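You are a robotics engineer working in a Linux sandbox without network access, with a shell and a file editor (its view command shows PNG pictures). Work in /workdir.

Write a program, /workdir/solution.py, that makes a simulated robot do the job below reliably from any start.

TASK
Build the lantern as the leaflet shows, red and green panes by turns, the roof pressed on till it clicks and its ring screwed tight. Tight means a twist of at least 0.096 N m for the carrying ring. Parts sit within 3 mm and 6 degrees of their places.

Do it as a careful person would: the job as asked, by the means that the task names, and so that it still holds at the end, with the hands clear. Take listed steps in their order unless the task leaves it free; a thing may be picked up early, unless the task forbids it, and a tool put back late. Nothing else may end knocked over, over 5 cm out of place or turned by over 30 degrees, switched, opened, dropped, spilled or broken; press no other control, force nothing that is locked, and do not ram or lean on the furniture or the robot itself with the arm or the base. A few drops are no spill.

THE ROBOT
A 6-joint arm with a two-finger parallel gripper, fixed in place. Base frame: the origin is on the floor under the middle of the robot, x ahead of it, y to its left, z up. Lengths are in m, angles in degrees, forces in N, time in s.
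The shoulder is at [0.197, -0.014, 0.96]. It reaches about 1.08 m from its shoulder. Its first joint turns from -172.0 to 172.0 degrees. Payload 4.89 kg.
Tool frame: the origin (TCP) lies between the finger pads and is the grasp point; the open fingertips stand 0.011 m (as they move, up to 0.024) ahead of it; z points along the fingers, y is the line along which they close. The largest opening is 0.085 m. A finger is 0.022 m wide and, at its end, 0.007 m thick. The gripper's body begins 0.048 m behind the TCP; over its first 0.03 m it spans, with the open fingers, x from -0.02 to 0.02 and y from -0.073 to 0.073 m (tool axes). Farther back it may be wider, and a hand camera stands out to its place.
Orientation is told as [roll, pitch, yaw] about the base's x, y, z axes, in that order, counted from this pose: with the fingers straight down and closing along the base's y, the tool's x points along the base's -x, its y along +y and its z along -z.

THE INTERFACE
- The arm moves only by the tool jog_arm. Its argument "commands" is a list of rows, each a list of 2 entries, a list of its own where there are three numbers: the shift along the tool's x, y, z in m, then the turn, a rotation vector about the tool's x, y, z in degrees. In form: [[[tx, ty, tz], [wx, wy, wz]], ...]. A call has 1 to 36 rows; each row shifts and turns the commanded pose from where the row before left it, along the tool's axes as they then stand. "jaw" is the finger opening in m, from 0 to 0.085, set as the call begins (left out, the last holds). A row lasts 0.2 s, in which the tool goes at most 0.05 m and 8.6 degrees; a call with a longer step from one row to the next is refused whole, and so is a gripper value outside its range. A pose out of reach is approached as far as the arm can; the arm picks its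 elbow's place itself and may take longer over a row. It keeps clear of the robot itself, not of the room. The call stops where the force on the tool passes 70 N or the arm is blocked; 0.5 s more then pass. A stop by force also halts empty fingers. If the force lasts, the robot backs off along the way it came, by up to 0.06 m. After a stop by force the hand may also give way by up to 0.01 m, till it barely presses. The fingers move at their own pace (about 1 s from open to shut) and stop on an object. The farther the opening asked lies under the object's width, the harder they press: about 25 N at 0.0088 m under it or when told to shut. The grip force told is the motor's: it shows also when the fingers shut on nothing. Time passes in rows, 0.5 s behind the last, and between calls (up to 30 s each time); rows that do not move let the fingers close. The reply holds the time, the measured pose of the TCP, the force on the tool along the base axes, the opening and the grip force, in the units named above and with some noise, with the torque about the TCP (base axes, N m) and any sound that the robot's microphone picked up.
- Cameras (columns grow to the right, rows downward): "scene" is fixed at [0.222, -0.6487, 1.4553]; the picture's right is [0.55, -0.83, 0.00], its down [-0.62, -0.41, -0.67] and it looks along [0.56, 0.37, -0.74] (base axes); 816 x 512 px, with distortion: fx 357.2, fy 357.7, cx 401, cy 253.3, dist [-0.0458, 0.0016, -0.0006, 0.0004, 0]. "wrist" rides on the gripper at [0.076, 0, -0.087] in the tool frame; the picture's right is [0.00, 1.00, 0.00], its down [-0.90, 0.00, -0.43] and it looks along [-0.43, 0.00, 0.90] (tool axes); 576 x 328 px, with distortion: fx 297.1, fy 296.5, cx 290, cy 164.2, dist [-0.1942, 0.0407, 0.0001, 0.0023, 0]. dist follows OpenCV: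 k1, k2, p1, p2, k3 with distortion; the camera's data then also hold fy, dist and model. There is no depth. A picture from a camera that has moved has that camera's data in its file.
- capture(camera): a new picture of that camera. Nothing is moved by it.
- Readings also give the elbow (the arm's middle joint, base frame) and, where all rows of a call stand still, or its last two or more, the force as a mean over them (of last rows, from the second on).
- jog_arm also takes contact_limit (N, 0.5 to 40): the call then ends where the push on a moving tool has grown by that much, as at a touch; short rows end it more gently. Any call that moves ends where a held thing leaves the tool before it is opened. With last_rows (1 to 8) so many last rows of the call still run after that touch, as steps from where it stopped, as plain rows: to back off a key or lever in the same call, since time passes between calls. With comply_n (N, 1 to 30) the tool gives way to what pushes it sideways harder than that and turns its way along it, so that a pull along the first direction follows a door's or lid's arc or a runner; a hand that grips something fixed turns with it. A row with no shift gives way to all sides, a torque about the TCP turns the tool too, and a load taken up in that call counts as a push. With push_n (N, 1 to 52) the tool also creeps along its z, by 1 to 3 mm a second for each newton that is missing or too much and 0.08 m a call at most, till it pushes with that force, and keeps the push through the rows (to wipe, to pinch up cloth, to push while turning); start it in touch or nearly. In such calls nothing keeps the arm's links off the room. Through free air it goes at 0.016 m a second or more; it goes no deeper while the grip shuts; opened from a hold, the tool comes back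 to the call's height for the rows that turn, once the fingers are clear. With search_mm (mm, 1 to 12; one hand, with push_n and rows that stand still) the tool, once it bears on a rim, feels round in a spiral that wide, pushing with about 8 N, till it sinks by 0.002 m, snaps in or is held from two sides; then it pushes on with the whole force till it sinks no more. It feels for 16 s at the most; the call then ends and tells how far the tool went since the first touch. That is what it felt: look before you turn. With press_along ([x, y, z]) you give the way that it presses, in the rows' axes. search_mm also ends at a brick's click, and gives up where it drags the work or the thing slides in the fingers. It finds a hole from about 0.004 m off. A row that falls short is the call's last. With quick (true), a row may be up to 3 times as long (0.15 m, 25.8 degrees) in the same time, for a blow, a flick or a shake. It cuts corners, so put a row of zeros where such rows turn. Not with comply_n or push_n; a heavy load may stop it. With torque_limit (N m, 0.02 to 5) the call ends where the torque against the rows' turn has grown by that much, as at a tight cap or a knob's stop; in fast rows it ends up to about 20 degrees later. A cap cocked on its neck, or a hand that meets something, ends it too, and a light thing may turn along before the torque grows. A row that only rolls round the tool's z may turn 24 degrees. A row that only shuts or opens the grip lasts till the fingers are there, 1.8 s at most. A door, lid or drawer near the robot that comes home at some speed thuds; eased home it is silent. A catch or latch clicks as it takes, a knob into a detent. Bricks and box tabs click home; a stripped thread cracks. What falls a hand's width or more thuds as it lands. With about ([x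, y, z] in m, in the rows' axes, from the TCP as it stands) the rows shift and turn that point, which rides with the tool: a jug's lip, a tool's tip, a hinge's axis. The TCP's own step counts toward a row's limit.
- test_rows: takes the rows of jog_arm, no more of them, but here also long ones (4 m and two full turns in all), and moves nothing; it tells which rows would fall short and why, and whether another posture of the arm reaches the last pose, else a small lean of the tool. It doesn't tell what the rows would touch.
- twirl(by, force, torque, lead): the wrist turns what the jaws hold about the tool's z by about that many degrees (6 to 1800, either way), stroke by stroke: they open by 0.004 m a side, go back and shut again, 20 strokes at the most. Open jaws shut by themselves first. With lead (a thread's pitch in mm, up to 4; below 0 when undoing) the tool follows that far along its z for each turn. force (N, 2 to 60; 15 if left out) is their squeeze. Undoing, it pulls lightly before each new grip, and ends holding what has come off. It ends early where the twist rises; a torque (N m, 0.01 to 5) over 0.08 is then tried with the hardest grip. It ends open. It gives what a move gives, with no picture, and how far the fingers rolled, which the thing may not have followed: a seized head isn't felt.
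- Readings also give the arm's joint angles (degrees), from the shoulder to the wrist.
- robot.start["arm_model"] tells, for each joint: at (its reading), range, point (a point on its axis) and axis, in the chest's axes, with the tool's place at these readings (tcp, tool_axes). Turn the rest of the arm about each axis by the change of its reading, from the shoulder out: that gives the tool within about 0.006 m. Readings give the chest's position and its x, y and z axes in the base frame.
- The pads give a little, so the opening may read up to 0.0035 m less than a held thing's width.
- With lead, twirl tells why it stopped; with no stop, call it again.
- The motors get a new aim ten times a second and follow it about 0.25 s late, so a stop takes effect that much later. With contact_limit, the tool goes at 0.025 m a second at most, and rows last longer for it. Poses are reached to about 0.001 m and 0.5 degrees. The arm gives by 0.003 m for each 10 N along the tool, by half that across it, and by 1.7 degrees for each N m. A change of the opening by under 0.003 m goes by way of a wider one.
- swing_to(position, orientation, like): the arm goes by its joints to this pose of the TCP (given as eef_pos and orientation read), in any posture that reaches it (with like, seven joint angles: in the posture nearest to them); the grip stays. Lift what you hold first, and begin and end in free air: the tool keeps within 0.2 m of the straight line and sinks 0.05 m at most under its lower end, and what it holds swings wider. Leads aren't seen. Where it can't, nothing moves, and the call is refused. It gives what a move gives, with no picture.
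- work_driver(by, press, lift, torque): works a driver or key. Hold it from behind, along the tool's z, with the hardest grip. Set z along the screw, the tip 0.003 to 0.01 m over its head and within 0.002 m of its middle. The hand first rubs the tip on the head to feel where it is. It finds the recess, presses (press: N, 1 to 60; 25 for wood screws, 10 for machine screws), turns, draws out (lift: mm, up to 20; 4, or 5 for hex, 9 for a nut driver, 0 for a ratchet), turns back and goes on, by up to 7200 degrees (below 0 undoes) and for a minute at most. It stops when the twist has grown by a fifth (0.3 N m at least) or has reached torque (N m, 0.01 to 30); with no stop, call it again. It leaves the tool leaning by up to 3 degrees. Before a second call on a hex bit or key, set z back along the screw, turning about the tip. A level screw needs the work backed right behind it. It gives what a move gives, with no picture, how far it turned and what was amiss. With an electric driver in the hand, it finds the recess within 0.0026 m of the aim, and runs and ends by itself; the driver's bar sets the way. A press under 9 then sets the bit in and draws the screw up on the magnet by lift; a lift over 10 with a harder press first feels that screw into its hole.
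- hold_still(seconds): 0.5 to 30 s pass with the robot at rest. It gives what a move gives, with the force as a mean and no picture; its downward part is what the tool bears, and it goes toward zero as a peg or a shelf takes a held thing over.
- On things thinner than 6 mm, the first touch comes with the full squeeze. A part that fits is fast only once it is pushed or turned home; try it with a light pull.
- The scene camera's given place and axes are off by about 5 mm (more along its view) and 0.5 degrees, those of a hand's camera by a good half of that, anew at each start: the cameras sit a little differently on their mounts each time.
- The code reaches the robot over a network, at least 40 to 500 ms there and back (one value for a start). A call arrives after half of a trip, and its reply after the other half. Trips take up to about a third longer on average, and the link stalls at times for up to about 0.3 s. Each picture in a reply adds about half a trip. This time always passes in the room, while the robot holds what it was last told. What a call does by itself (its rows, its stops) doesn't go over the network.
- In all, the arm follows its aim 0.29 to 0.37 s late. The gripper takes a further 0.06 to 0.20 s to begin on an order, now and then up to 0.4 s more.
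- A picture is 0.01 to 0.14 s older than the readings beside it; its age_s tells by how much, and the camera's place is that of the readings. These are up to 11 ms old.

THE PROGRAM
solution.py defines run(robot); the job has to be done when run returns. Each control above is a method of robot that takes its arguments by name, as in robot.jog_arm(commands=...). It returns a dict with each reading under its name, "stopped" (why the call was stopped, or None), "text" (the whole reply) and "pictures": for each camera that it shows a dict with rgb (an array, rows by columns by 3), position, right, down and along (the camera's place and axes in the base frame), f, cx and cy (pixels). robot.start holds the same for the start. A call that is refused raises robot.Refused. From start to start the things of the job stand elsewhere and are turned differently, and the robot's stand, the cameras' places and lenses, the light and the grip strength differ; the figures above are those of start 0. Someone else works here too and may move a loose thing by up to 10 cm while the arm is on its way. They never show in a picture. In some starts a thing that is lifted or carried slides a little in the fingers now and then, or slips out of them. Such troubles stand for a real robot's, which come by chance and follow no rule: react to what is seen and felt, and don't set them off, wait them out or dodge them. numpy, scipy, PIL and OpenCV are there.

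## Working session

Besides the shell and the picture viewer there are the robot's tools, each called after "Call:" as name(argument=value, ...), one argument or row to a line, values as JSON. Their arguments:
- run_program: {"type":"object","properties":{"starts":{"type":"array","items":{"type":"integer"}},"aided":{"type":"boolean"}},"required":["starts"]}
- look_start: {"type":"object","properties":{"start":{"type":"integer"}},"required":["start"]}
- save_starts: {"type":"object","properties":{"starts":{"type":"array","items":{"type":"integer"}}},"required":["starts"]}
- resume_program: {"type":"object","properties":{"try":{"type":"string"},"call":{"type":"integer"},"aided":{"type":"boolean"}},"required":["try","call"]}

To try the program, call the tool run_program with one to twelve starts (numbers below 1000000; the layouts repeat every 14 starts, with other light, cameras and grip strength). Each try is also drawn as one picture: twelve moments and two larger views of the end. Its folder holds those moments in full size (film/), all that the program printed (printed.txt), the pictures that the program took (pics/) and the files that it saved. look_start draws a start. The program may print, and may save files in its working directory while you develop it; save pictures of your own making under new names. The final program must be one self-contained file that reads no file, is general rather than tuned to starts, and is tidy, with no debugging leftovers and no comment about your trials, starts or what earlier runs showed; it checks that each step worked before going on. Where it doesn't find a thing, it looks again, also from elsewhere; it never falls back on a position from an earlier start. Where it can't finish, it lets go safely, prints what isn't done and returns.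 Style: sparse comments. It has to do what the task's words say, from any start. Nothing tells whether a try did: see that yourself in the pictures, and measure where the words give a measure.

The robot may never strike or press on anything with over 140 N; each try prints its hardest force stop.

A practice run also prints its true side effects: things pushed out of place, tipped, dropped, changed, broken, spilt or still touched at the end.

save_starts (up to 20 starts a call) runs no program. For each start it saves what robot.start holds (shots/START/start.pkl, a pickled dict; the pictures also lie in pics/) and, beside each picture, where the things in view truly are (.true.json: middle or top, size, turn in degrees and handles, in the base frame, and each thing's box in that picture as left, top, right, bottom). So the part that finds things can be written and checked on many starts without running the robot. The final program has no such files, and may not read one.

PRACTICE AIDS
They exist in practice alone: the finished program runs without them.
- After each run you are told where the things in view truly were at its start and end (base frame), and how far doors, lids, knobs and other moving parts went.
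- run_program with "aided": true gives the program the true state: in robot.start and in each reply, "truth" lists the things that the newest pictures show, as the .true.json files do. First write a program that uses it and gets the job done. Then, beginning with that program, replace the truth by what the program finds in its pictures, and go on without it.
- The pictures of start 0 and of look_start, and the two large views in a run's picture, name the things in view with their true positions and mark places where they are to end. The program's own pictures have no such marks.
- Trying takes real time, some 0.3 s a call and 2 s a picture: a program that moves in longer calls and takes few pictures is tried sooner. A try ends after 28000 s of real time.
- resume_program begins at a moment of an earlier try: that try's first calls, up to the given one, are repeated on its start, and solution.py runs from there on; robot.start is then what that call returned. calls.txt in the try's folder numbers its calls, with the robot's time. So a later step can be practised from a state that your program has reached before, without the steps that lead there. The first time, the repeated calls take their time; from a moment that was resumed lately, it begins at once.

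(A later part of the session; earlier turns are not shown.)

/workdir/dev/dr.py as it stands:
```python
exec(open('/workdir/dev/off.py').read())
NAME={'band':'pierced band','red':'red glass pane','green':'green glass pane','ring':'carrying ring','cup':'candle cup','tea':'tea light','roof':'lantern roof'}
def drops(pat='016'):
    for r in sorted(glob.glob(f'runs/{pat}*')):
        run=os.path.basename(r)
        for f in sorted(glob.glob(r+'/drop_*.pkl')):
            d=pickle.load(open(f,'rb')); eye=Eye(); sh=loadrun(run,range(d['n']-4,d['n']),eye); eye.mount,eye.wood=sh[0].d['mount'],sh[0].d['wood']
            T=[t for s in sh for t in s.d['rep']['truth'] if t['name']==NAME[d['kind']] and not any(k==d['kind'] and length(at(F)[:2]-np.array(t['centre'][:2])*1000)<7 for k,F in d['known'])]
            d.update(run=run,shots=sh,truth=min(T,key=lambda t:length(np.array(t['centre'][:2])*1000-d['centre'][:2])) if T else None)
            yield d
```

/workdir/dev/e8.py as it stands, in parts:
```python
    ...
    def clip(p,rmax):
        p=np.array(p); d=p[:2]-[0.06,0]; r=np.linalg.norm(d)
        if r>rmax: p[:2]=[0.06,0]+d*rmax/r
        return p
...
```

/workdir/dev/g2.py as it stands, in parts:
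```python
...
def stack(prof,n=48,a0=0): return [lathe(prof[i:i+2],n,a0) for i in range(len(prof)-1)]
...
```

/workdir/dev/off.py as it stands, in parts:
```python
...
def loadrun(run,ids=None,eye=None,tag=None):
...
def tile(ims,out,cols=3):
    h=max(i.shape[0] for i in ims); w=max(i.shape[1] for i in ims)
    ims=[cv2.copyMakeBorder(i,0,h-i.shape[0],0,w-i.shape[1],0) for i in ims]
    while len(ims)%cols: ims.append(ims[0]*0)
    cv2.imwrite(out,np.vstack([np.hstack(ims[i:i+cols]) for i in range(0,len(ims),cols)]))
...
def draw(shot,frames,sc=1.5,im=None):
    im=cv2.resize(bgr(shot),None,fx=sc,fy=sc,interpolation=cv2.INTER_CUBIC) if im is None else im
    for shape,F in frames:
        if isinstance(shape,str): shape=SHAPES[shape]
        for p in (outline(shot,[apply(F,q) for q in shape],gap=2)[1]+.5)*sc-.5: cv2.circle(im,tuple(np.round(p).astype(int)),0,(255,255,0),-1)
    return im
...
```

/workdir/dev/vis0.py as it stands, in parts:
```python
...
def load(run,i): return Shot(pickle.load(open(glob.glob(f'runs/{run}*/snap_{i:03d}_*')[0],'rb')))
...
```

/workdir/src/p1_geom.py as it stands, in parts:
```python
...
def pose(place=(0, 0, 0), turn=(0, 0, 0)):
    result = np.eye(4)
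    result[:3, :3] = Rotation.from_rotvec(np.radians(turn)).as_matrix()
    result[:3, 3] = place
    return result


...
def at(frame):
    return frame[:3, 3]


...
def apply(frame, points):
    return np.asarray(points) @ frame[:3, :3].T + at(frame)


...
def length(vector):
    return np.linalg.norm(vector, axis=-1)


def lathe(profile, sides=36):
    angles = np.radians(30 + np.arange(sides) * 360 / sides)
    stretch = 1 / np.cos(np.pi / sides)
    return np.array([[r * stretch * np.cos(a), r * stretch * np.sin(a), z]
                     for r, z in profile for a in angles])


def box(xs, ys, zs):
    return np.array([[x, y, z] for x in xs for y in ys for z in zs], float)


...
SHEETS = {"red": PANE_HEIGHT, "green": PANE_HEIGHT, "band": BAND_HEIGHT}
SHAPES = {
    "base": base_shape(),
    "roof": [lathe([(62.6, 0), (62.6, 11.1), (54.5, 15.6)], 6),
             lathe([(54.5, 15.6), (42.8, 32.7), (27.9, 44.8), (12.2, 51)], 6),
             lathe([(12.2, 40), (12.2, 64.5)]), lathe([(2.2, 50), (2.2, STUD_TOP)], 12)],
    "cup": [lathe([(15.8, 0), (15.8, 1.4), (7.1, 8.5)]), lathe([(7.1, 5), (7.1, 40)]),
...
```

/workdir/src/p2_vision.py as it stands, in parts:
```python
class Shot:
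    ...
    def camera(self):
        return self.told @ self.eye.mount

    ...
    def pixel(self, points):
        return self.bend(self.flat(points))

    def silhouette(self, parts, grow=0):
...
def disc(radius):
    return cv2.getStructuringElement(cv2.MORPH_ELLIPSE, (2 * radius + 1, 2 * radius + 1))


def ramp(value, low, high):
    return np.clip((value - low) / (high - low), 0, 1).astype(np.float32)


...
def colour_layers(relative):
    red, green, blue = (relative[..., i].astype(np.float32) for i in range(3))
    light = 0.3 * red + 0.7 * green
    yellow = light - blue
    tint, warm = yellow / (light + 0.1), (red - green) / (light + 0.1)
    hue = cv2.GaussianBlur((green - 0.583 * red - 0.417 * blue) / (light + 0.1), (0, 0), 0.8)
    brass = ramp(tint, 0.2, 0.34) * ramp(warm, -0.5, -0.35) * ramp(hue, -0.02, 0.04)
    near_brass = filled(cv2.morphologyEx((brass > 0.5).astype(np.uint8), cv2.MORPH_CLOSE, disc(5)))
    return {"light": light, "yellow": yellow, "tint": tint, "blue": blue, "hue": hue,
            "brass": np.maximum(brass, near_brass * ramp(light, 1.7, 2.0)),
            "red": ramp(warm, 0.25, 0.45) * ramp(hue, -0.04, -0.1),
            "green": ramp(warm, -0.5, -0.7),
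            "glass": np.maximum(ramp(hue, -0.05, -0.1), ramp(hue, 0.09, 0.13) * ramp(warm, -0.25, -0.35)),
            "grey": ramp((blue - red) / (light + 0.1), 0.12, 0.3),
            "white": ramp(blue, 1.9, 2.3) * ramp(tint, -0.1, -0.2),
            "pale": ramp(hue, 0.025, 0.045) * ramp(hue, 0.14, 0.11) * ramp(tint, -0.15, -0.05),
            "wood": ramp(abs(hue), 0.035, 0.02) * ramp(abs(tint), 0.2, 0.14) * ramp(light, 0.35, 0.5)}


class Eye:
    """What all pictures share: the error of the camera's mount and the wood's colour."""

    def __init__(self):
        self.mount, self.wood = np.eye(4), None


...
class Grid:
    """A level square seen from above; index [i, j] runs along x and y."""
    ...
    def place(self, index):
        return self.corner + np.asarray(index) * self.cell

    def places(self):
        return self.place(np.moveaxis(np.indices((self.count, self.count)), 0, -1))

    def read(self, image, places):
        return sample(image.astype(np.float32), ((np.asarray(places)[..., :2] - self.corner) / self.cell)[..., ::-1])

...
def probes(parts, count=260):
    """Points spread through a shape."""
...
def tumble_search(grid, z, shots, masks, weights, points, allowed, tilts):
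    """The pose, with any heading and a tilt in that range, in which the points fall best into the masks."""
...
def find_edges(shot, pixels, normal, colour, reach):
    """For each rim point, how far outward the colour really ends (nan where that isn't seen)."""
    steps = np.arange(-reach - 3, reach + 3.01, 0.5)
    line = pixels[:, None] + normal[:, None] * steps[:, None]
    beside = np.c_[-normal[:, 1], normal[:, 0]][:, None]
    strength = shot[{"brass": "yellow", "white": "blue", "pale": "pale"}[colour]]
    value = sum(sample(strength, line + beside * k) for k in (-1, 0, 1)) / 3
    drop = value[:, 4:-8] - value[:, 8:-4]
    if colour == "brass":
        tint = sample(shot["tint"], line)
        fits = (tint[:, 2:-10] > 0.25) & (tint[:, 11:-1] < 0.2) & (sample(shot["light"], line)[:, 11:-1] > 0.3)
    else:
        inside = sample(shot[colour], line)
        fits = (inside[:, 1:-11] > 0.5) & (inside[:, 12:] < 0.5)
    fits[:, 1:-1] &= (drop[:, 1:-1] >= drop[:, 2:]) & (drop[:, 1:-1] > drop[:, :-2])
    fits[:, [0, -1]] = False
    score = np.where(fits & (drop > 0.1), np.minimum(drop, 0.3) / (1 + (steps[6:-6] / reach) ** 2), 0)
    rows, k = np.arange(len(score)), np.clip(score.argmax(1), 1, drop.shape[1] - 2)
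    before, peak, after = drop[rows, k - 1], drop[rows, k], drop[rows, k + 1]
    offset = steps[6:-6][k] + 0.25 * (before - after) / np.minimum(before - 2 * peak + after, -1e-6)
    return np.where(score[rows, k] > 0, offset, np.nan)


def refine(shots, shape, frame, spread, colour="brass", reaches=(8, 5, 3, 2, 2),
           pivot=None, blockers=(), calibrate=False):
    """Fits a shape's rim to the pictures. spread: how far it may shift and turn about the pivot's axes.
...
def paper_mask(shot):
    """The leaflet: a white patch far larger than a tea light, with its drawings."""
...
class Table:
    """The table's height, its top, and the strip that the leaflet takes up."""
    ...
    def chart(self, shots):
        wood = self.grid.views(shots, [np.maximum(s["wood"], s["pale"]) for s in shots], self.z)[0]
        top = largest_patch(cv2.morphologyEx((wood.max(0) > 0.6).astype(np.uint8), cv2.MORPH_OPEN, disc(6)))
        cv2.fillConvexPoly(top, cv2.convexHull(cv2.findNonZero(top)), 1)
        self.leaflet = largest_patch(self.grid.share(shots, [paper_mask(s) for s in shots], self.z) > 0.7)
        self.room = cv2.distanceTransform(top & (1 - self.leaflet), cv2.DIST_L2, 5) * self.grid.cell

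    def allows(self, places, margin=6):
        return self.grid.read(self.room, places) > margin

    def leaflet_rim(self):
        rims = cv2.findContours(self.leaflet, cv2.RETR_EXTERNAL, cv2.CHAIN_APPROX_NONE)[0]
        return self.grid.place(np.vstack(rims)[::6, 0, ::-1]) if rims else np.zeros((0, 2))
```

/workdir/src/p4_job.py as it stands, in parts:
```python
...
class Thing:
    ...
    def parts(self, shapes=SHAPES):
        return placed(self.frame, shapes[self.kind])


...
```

View /workdir/v/a.png

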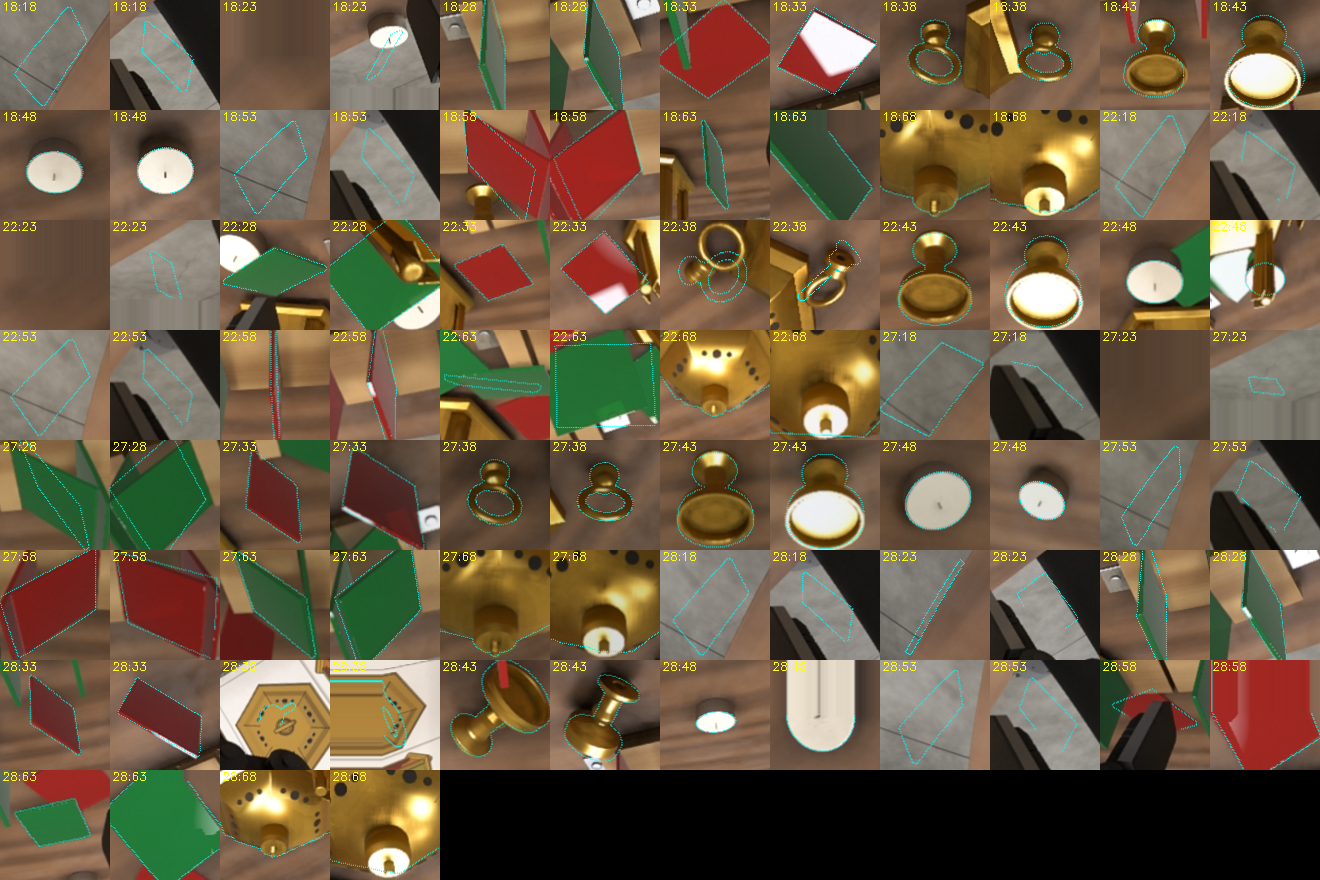

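```bash
cd /workdir; python3 - <<'E'
p='src/p2_vision.py'; s=open(p).read()
old=s[s.index('    return {"light": light, "yellow"'):s.index("class Eye:")]
new='''    reddish, greenish = ramp(hue, -0.05, -0.1), ramp(hue, 0.09, 0.13) * ramp(warm, -0.25, -0.35)
    grey, white = ramp((blue - red) / (light + 0.1), 0.12, 0.3), ramp(blue, 1.9, 2.3) * ramp(tint, -0.1, -0.2)
    return {"light": light, "yellow": yellow, "tint": tint, "blue": blue, "grey": grey, "white": white,
            "brass": np.maximum(brass, near_brass * ramp(light, 1.7, 2.0)),
            "red": ramp(warm, 0.25, 0.45) * ramp(hue, -0.04, -0.1),
            "green": ramp(warm, -0.5, -0.7),
            "glass": np.maximum(reddish, greenish),
            "red glass": np.maximum(reddish, white),
            "green glass": np.maximum(greenish, white),
            "tin": cv2.morphologyEx(grey * (1 - greenish), cv2.MORPH_CLOSE, disc(4)),
            "pale": ramp(hue, 0.025, 0.045) * ramp(hue, 0.14, 0.11) * ramp(tint, -0.15, -0.05),
            "wood": ramp(abs(hue), 0.035, 0.02) * ramp(abs(tint), 0.2, 0.14) * ramp(light, 0.35, 0.5)}


'''
s=s.replace(old,new)
s=s.replace('''strength = shot[{"brass": "yellow", "white": "blue", "pale": "pale"}[colour]]''','''strength = shot[{"brass": "yellow", "white": "blue"}.get(colour, colour)]''')
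s=s.replace('''    def leaflet_rim(self):''','''    def backdrop(self, shot):
        """The part of the picture that shows the table's top."""
        flat = np.moveaxis(np.indices(shot.seen.shape[::-1])[:, ::4, ::4], 0, -1).reshape(-1, 1, 2) + 1.5
        lens = np.array([[shot.focal[0], 0, shot.centre[0]], [0, shot.focal[1], shot.centre[1]], [0, 0, 1]])
        rays = np.c_[cv2.undistortPoints(flat, lens, shot.dist)[:, 0], np.ones(len(flat))] @ shot.camera[:3, :3].T
        hits = at(shot.camera) + rays * (self.z - at(shot.camera)[2]) / np.minimum(rays[:, 2:], -0.01)
        mask = self.allows(hits.reshape(-1, shot.seen.shape[0] // 4, 3)).T.astype(np.float32)
        return cv2.resize(mask, shot.seen.shape[::-1])

    def leaflet_rim(self):''')
open(p,'w').write(s)
E
cat > dev/t10.py <<'E'
exec(open('/workdir/dev/dr.py').read())
def face(xs,ys,zs): return np.stack(np.meshgrid(xs,ys,zs),-1).reshape(-1,3)
def rim(h):
    p=face(np.linspace(-25.5,25.5,14),[0],np.linspace(1,h-1,int(h/4)+1)); edge=(abs(p[:,0])>25)|(abs(p[:,2]-h/2)>h/2-1.5)
    return np.vstack([p[edge],p[edge],p[~edge][::3]])
EDGE=[box((-26.5,26.5),(-1.5,1.5),(27.99,28))]
LOOKS={'red':[(SHAPES['red'],rim(62),180)],'green':[(SHAPES['red'],rim(62),180)],'band':[(SHAPES['band'],rim(28),180),(EDGE,face(np.linspace(-26,26,27),[-.6,.6],[28]),0)],
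 'cup':[(SHAPES['cup'],probes(SHAPES['cup'],200),180)],'ring':[(SHAPES['ring'],probes(SHAPES['ring'],200),110)],'roof':[(SHAPES['roof'],probes(SHAPES['roof'],200),30)],'tea':[(SHAPES['tea'],lathe([(18,17),(10,17)],24),0)]}
def col(k): return {'red':'red glass','green':'green glass','band':'tin','tea':'white'}.get(k,'brass')
ims=[]; tables={}; prev={}
for d in drops():
    k=d['kind']; sh=d['shots']; t=d['truth']
    if len(sys.argv)>1 and k not in sys.argv[1:]: continue
    if d['run'] not in tables:
        ov=loadrun(d['run'],range(8)); ov[0].eye.mount=sh[0].eye.mount; tb=Table(ov); tb.z=d['z']; tb.chart(ov); tables[d['run']]=tb; prev[d['run']]=[]
    tb=tables[d['run']]
    t0=time.time(); known=[Thing(a,F) for a,F in d['known'] if a!='rack']
    tr=[np.array(x['centre'])*1000 for x in json.load(open(f"shots/{int(d['run'][9:])%14}/pics/000_scene.true.json"))['things']]
    for o in known:
        if o.kind in SHEETS: o.frame[:2,3]=min(tr,key=lambda c:length(c[:2]-o.place[:2]))[:2]+.7
    known+=prev[d['run']]
    same=[p for o in known if col(o.kind)==col(k) for p in o.parts()]; other=[p for o in known if col(o.kind)!=col(k) for p in o.parts()]
    masks=[s[col(k)] for s in sh]; W=[s.seen*tb.backdrop(s)*(1-paper_mask(s))*(1-s.silhouette(same,3))*(1-s.silhouette(other,1)*(1-m)) for s,m in zip(sh,masks)]
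    g=Grid(d['centre'],140,2.5); res=[]
    for shape,p,tl in LOOKS[k]:
        sc,F=tumble_search(g,d['z'],sh,masks,W,p,tb.allows(g.places()),(0,tl))
        piv=F@pose(p.mean(0)); a=15*(tl>0)
        for s,w in zip(sh,W): s.seen0,s.seen=s.seen,w
        F,sup=refine(sh,shape,F,(6,6,6,a,a,15),col(k),(10,7,5,3,2,2),pivot=piv)
        for s in sh: s.seen=s.seen0
        res.append((sc,F,sup))
    sc,F,sup=res[0] if res[0][2].mean()>.45 or len(res)==1 else res[1]
    prev[d['run']].append(Thing(k,F))
    H={'cup':50.2,'ring':48.5,'tea':17,'roof':73.5,**SHEETS}[k]; c=apply(F,(0,0,H/2)); tilt=np.degrees(np.arccos(min(abs(F[2,2]),1)))
    print(d['run'][9:],d['n'],k,*['%.2f/%.2f'%(r[0],r[2].mean()) for r in res],'tilt %.0f'%tilt,*((t['tilt'],(c-np.array(t['centre'])*1000).round(1)) if t else (c.round(),)))
    for i in (1,3):
        s=sh[i]; im=cv2.getRectSubPix(draw(s,[(k,F)],1),(110,110),tuple(map(float,np.clip(s.pixel(c),0,(575,327))))); cv2.putText(im,f"{d['run'][9:]}:{d['n']}",(2,10),0,.38,(0,255,255),1); ims.append(im)
tile(ims,'v/a.png',12)
E
python3 dev/t10.py band red green ring cup
```

```text
18 18 band 0.71/0.11 0.77/0.60 tilt 0 0 [ -8.1 134.3 -46.8]
18 23 band 0.70/0.46 0.82/0.65 tilt 76 0 [-64.5 155.3  -7.3]
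18 28 green 0.67/0.63 tilt 2 0 [0.7 0.7 1. ]
18 33 red 0.75/0.41 tilt 78 90 [-3.7 -1.5  8. ]
18 38 ring 0.84/0.95 tilt 0 [ 500. -614.  765.]
18 43 cup 0.89/0.79 tilt 0 0 [-0.7 -0.8  0.8]
18 53 band 0.65/0.00 0.74/0.49 tilt 0 0 [-0.8 -0.1  1.3]
18 58 red 0.73/0.64 tilt 35 45 [-3.6 -3.4  2.6]
18 63 green 0.80/0.74 tilt 1 0 [134.2 -92.4  -6.4]
22 18 band 0.83/0.88 0.89/0.91 tilt 1 0 [-56.   86.7 -19. ]
22 23 band 0.77/0.63 0.83/0.58 tilt 6 0 [-89.9  88.3  -1.4]
22 28 green 0.85/0.18 tilt 82 90 [-9.3 -0.1  0.4]
22 33 red 0.89/0.71 tilt 89 90 [-0.5  1.7  2.5]
22 38 ring 0.61/0.22 tilt 45 [ 572. -522.  764.]
22 43 cup 0.88/0.78 tilt 0 0 [-0.2 -0.2  0.8]
22 53 band 0.65/0.26 0.78/0.69 tilt 0 90 [-76.6  72.6 -35.7]
22 58 red 0.78/0.63 tilt 0 0 [-0.9  0.1  2. ]
22 63 green 0.89/0.79 tilt 86 94 [-0.9  0.   0.5]
27 18 band 0.76/0.00 0.78/0.58 tilt 0 0 [0.3 0.1 0.5]
27 23 band 0.68/0.05 0.81/0.60 tilt 0 0 [-0.1  0.7  0.4]
27 28 green 0.72/0.63 tilt 46 45 [4.7 4.5 6. ]
27 33 red 0.90/0.71 tilt 0 0 [-0.6 -0.1  1. ]
27 38 ring 0.85/0.95 tilt 0 [ 479. -573.  765.]
27 43 cup 0.88/0.79 tilt 0 0 [0.3 0.5 0.6]
27 53 band 0.69/0.00 0.80/0.52 tilt 0 0 [0.4 0.1 0.7]
27 58 red 0.74/0.60 tilt 44 45 [0.5 1.  0.5]
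27 63 green 0.67/0.65 tilt 45 7 [-15.4 -14.4  -0.9]
28 18 band 0.81/0.00 0.78/0.29 tilt 0 90 [  8.    7.2 -11.7]
28 23 band 0.80/0.00 0.83/0.49 tilt 0 0 [-0.2 -0.1  0.4]
28 28 green 0.69/0.60 tilt 3 0 [0.8 0.8 0.5]
28 33 red 0.81/0.50 tilt 5 90 [-3.4  3.4  3.9]
28 38 ring 0.85/0.94 tilt 0 [ 529. -662.  765.]
28 43 cup 0.87/0.58 tilt 79 80 [-0.3 -0.1  0.2]
28 53 band 0.75/0.30 0.79/0.31 tilt 0 90 [ -9.6  -9.3 -11.9]
28 58 red 0.72/0.63 tilt 36 45 [-2.9 -2.8  3.2]
28 63 green 0.86/0.99 tilt 88 0 [100.3 -77.6 -34.7]
```

View /workdir/v/a.png

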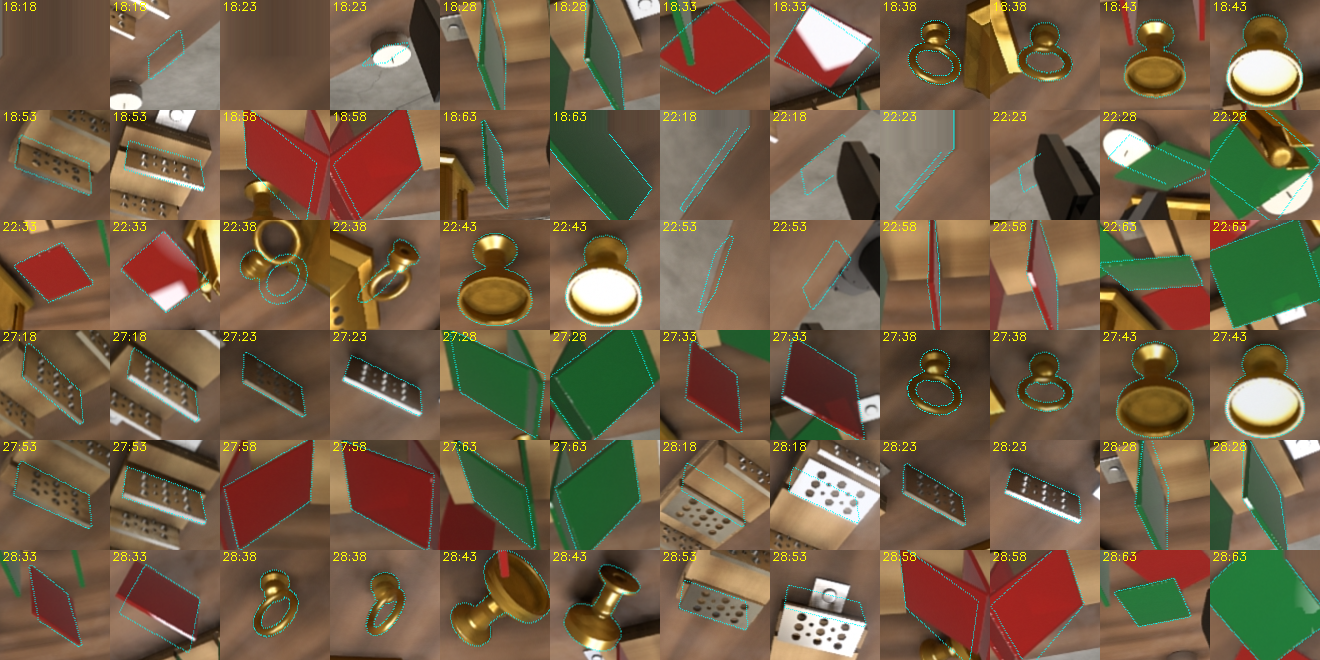

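```bash
cd /workdir && wc -l src/* dev/*.py && cat src/p1_geom.py
```

```text
   162 src/p1_geom.py
   387 src/p2_vision.py
   194 src/p3_arm.py
   552 src/p4_job.py
     7 dev/build.py
    10 dev/dr.py
    41 dev/e1.py
    43 dev/e2.py
    19 dev/e3.py
    36 dev/e4.py
    27 dev/e5.py
    22 dev/e6.py
    21 dev/e7.py
    22 dev/e8.py
    23 dev/g1.py
    56 dev/g2.py
    22 dev/kin0.py
    25 dev/lay.py
    73 dev/lib0.py
    15 dev/mont.py
     4 dev/mont2.py
    38 dev/off.py
    12 dev/skip.py
    20 dev/slips.py
    10 dev/sn.py
    15 dev/t1.py
    38 dev/t10.py
     7 dev/t2.py
    10 dev/t3.py
    23 dev/t4.py
    14 dev/t5.py
     8 dev/t6.py
    29 dev/t7.py
    24 dev/t8.py
     8 dev/t9.py
   109 dev/vis0.py
    70 dev/wrap.py
    30 dev/x_drop.py
  2226 total
"""Builds the lantern: cup, tea light, red panes, green panes, bands, roof, ring.

Lengths are in mm and angles in degrees; only the class Arm speaks metres.
A pose is a 4 x 4 matrix. A thing's origin lies in the middle of its underside.
"""
import cv2
import numpy as np
from scipy.spatial.transform import Rotation

# Sizes of the kit's parts.
FLOOR, POST_TOP, POST_RADIUS, CHANNEL = 18.0, 110.0, 62.7, 53.65
SHEET_WIDTH, SHEET_THICK, PANE_HEIGHT, BAND_HEIGHT = 53.0, 3.0, 62.0, 28.0
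RACK_WIDTH, RACK_LENGTH, RACK_HEIGHT, SLOT_FLOOR = 60.0, 238.0, 16.0, 8.0
SLOTS = np.arange(-100.0, 101.0, 40.0)
CUP_HEIGHT, TEA_HEIGHT, STUD_TOP, PEG_TOP = 50.2, 17.0, 73.5, 28.0
TEA_SEAT, ROOF_SEAT, RING_START, RING_PITCH = 61.0, 102.0, 172.4, 1.0

UP = np.array([0.0, 0.0, 1.0])


class Trouble(Exception):
    """A step can't be finished."""


class Lost(Trouble):
    """The part is not where it was thought to be: not in the hand, or not in its place."""


def wrap(angle, period=360.0, near=0.0):
    return (angle - near + period / 2) % period - period / 2 + near


def heading(vector):
    return np.degrees(np.arctan2(vector[1], vector[0]))


def towards(angle):
    return np.array([np.cos(np.radians(angle)), np.sin(np.radians(angle)), 0.0])


def pose(place=(0, 0, 0), turn=(0, 0, 0)):
    result = np.eye(4)
    result[:3, :3] = Rotation.from_rotvec(np.radians(turn)).as_matrix()
    result[:3, 3] = place
    return result


def standing(place, yaw=0.0):
    return pose(place, (0, 0, yaw))


def tool_pose(place, yaw, lean=0.0):
    """Fingers down, then leaned towards the heading yaw; the camera looks that way too."""
    return standing(place, yaw) @ pose(turn=(0, 180 - lean, 0))


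def raised(frame, height):
    return pose(UP * height) @ frame


def at(frame):
    return frame[:3, 3]


def yaw_of(frame):
    return heading(frame[:3, 1]) - 90


def turn_between(first, second):
    return np.degrees(Rotation.from_matrix(first[:3, :3].T @ second[:3, :3]).as_rotvec())


def apply(frame, points):
    return np.asarray(points) @ frame[:3, :3].T + at(frame)


def inverse(frame):
    return np.linalg.inv(frame)


def length(vector):
    return np.linalg.norm(vector, axis=-1)


def lathe(profile, sides=36):
    angles = np.radians(30 + np.arange(sides) * 360 / sides)
    stretch = 1 / np.cos(np.pi / sides)
    return np.array([[r * stretch * np.cos(a), r * stretch * np.sin(a), z]
                     for r, z in profile for a in angles])


def box(xs, ys, zs):
    return np.array([[x, y, z] for x in xs for y in ys for z in zs], float)


def prism(half_width, section):
    return np.array([[x, y, z] for x in (-half_width, half_width) for y, z in section], float)


def hoop(radius, wire, height, pieces=18):
    a, b = np.meshgrid(np.linspace(0, 2 * np.pi, pieces + 1), np.arange(10) * np.pi / 5, indexing="ij")
    out = radius + wire * np.cos(b)
    rings = np.stack([out * np.cos(a), wire * np.sin(b), height + out * np.sin(a)], -1)
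    return [rings[i:i + 2].reshape(-1, 3) for i in range(pieces)]


def base_shape():
    parts = [lathe([(64.5, 10.5), (64.5, 14.5), (62.2, 16.8)], 6)]
    for side in range(6):
        spin = standing((0, 0, 0), 60 * side)
        for sign in (1, -1):
            parts.append(apply(spin, box((50.0, 57.3), (23 * sign, 29.1 * sign), (16.8, POST_TOP))))
        parts.append(apply(spin, lathe([(2.9, 16.8), (2.9, POST_TOP)], 12) + towards(30) * POST_RADIUS))
    return parts


def slabs(width, depth, height, across=1, along=1):
    """A box, cut into smaller ones."""
    xs, ys = np.linspace(-width / 2, width / 2, across + 1), np.linspace(-depth / 2, depth / 2, along + 1)
    return [box(xs[i:i + 2], ys[j:j + 2], (0, height)) for i in range(across) for j in range(along)]


def racked_shape(height):
    return [slabs(SHEET_WIDTH, SHEET_THICK, height)[0] + (0, y, SLOT_FLOOR) for y in SLOTS]


def placed(frame, shape):
    return [apply(frame, part) for part in shape]


# A shape is a list of convex parts.
SHEETS = {"red": PANE_HEIGHT, "green": PANE_HEIGHT, "band": BAND_HEIGHT}
SHAPES = {
    "base": base_shape(),
    "roof": [lathe([(62.6, 0), (62.6, 11.1), (54.5, 15.6)], 6),
             lathe([(54.5, 15.6), (42.8, 32.7), (27.9, 44.8), (12.2, 51)], 6),
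             lathe([(12.2, 40), (12.2, 64.5)]), lathe([(2.2, 50), (2.2, STUD_TOP)], 12)],
    "cup": [lathe([(15.8, 0), (15.8, 1.4), (7.1, 8.5)]), lathe([(7.1, 5), (7.1, 40)]),
            lathe([(7.1, 32.8), (22.2, 42.6), (22.2, CUP_HEIGHT)])],
    "ring": [lathe([(10.15, 0), (10.15, 3.1), (7.3, 5.7)], 24),
             lathe([(7.3, 3), (7.3, 13.4), (3, 16.4)], 24)] + hoop(14.9, 2.63, 31),
    "tea": [lathe([(19, TEA_HEIGHT - 0.01), (19, TEA_HEIGHT)])],
    "rack": slabs(RACK_WIDTH, RACK_LENGTH, RACK_HEIGHT),
    **{kind: slabs(SHEET_WIDTH, SHEET_THICK, height) for kind, height in SHEETS.items()},
}
BULK = {**SHAPES, "rack": slabs(RACK_WIDTH - 6, RACK_LENGTH + 30, RACK_HEIGHT, 3, 14),
        **{kind: slabs(SHEET_WIDTH, SHEET_THICK, height, 8) for kind, height in SHEETS.items()}}
PERIOD = {"base": 60, "roof": 60, "ring": 180, "rack": 180}


def fingertip(opening):
    """How far the fingertips stand ahead of the TCP."""
    return 24 - 57.15 + np.sqrt(57.15 ** 2 - (opening / 2 - 5.5) ** 2)


def finger_shape(opening):
    y, z = opening / 2, fingertip(opening)
    finger = [prism(11, [(y, z), (y + 7, z), (y + 7.5, z - 37), (y, z - 37)]),
              prism(7.5, [(y + 7, z - 3), (y + 14, z - 16), (y + 15, z - 37), (y + 7, z - 37)]),
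              prism(13.5, [(y + 1, z - 37), (y + 16, z - 33), (y + 31, z - 48), (y + 1, z - 50)]),
              prism(19.5, [(y + 1, z - 41), (y + 10, z - 38), (y + 31, z - 50), (66, -72), (66, -90), (7, -90)])]
    return finger + [part * (1, -1, 1) for part in finger]
```

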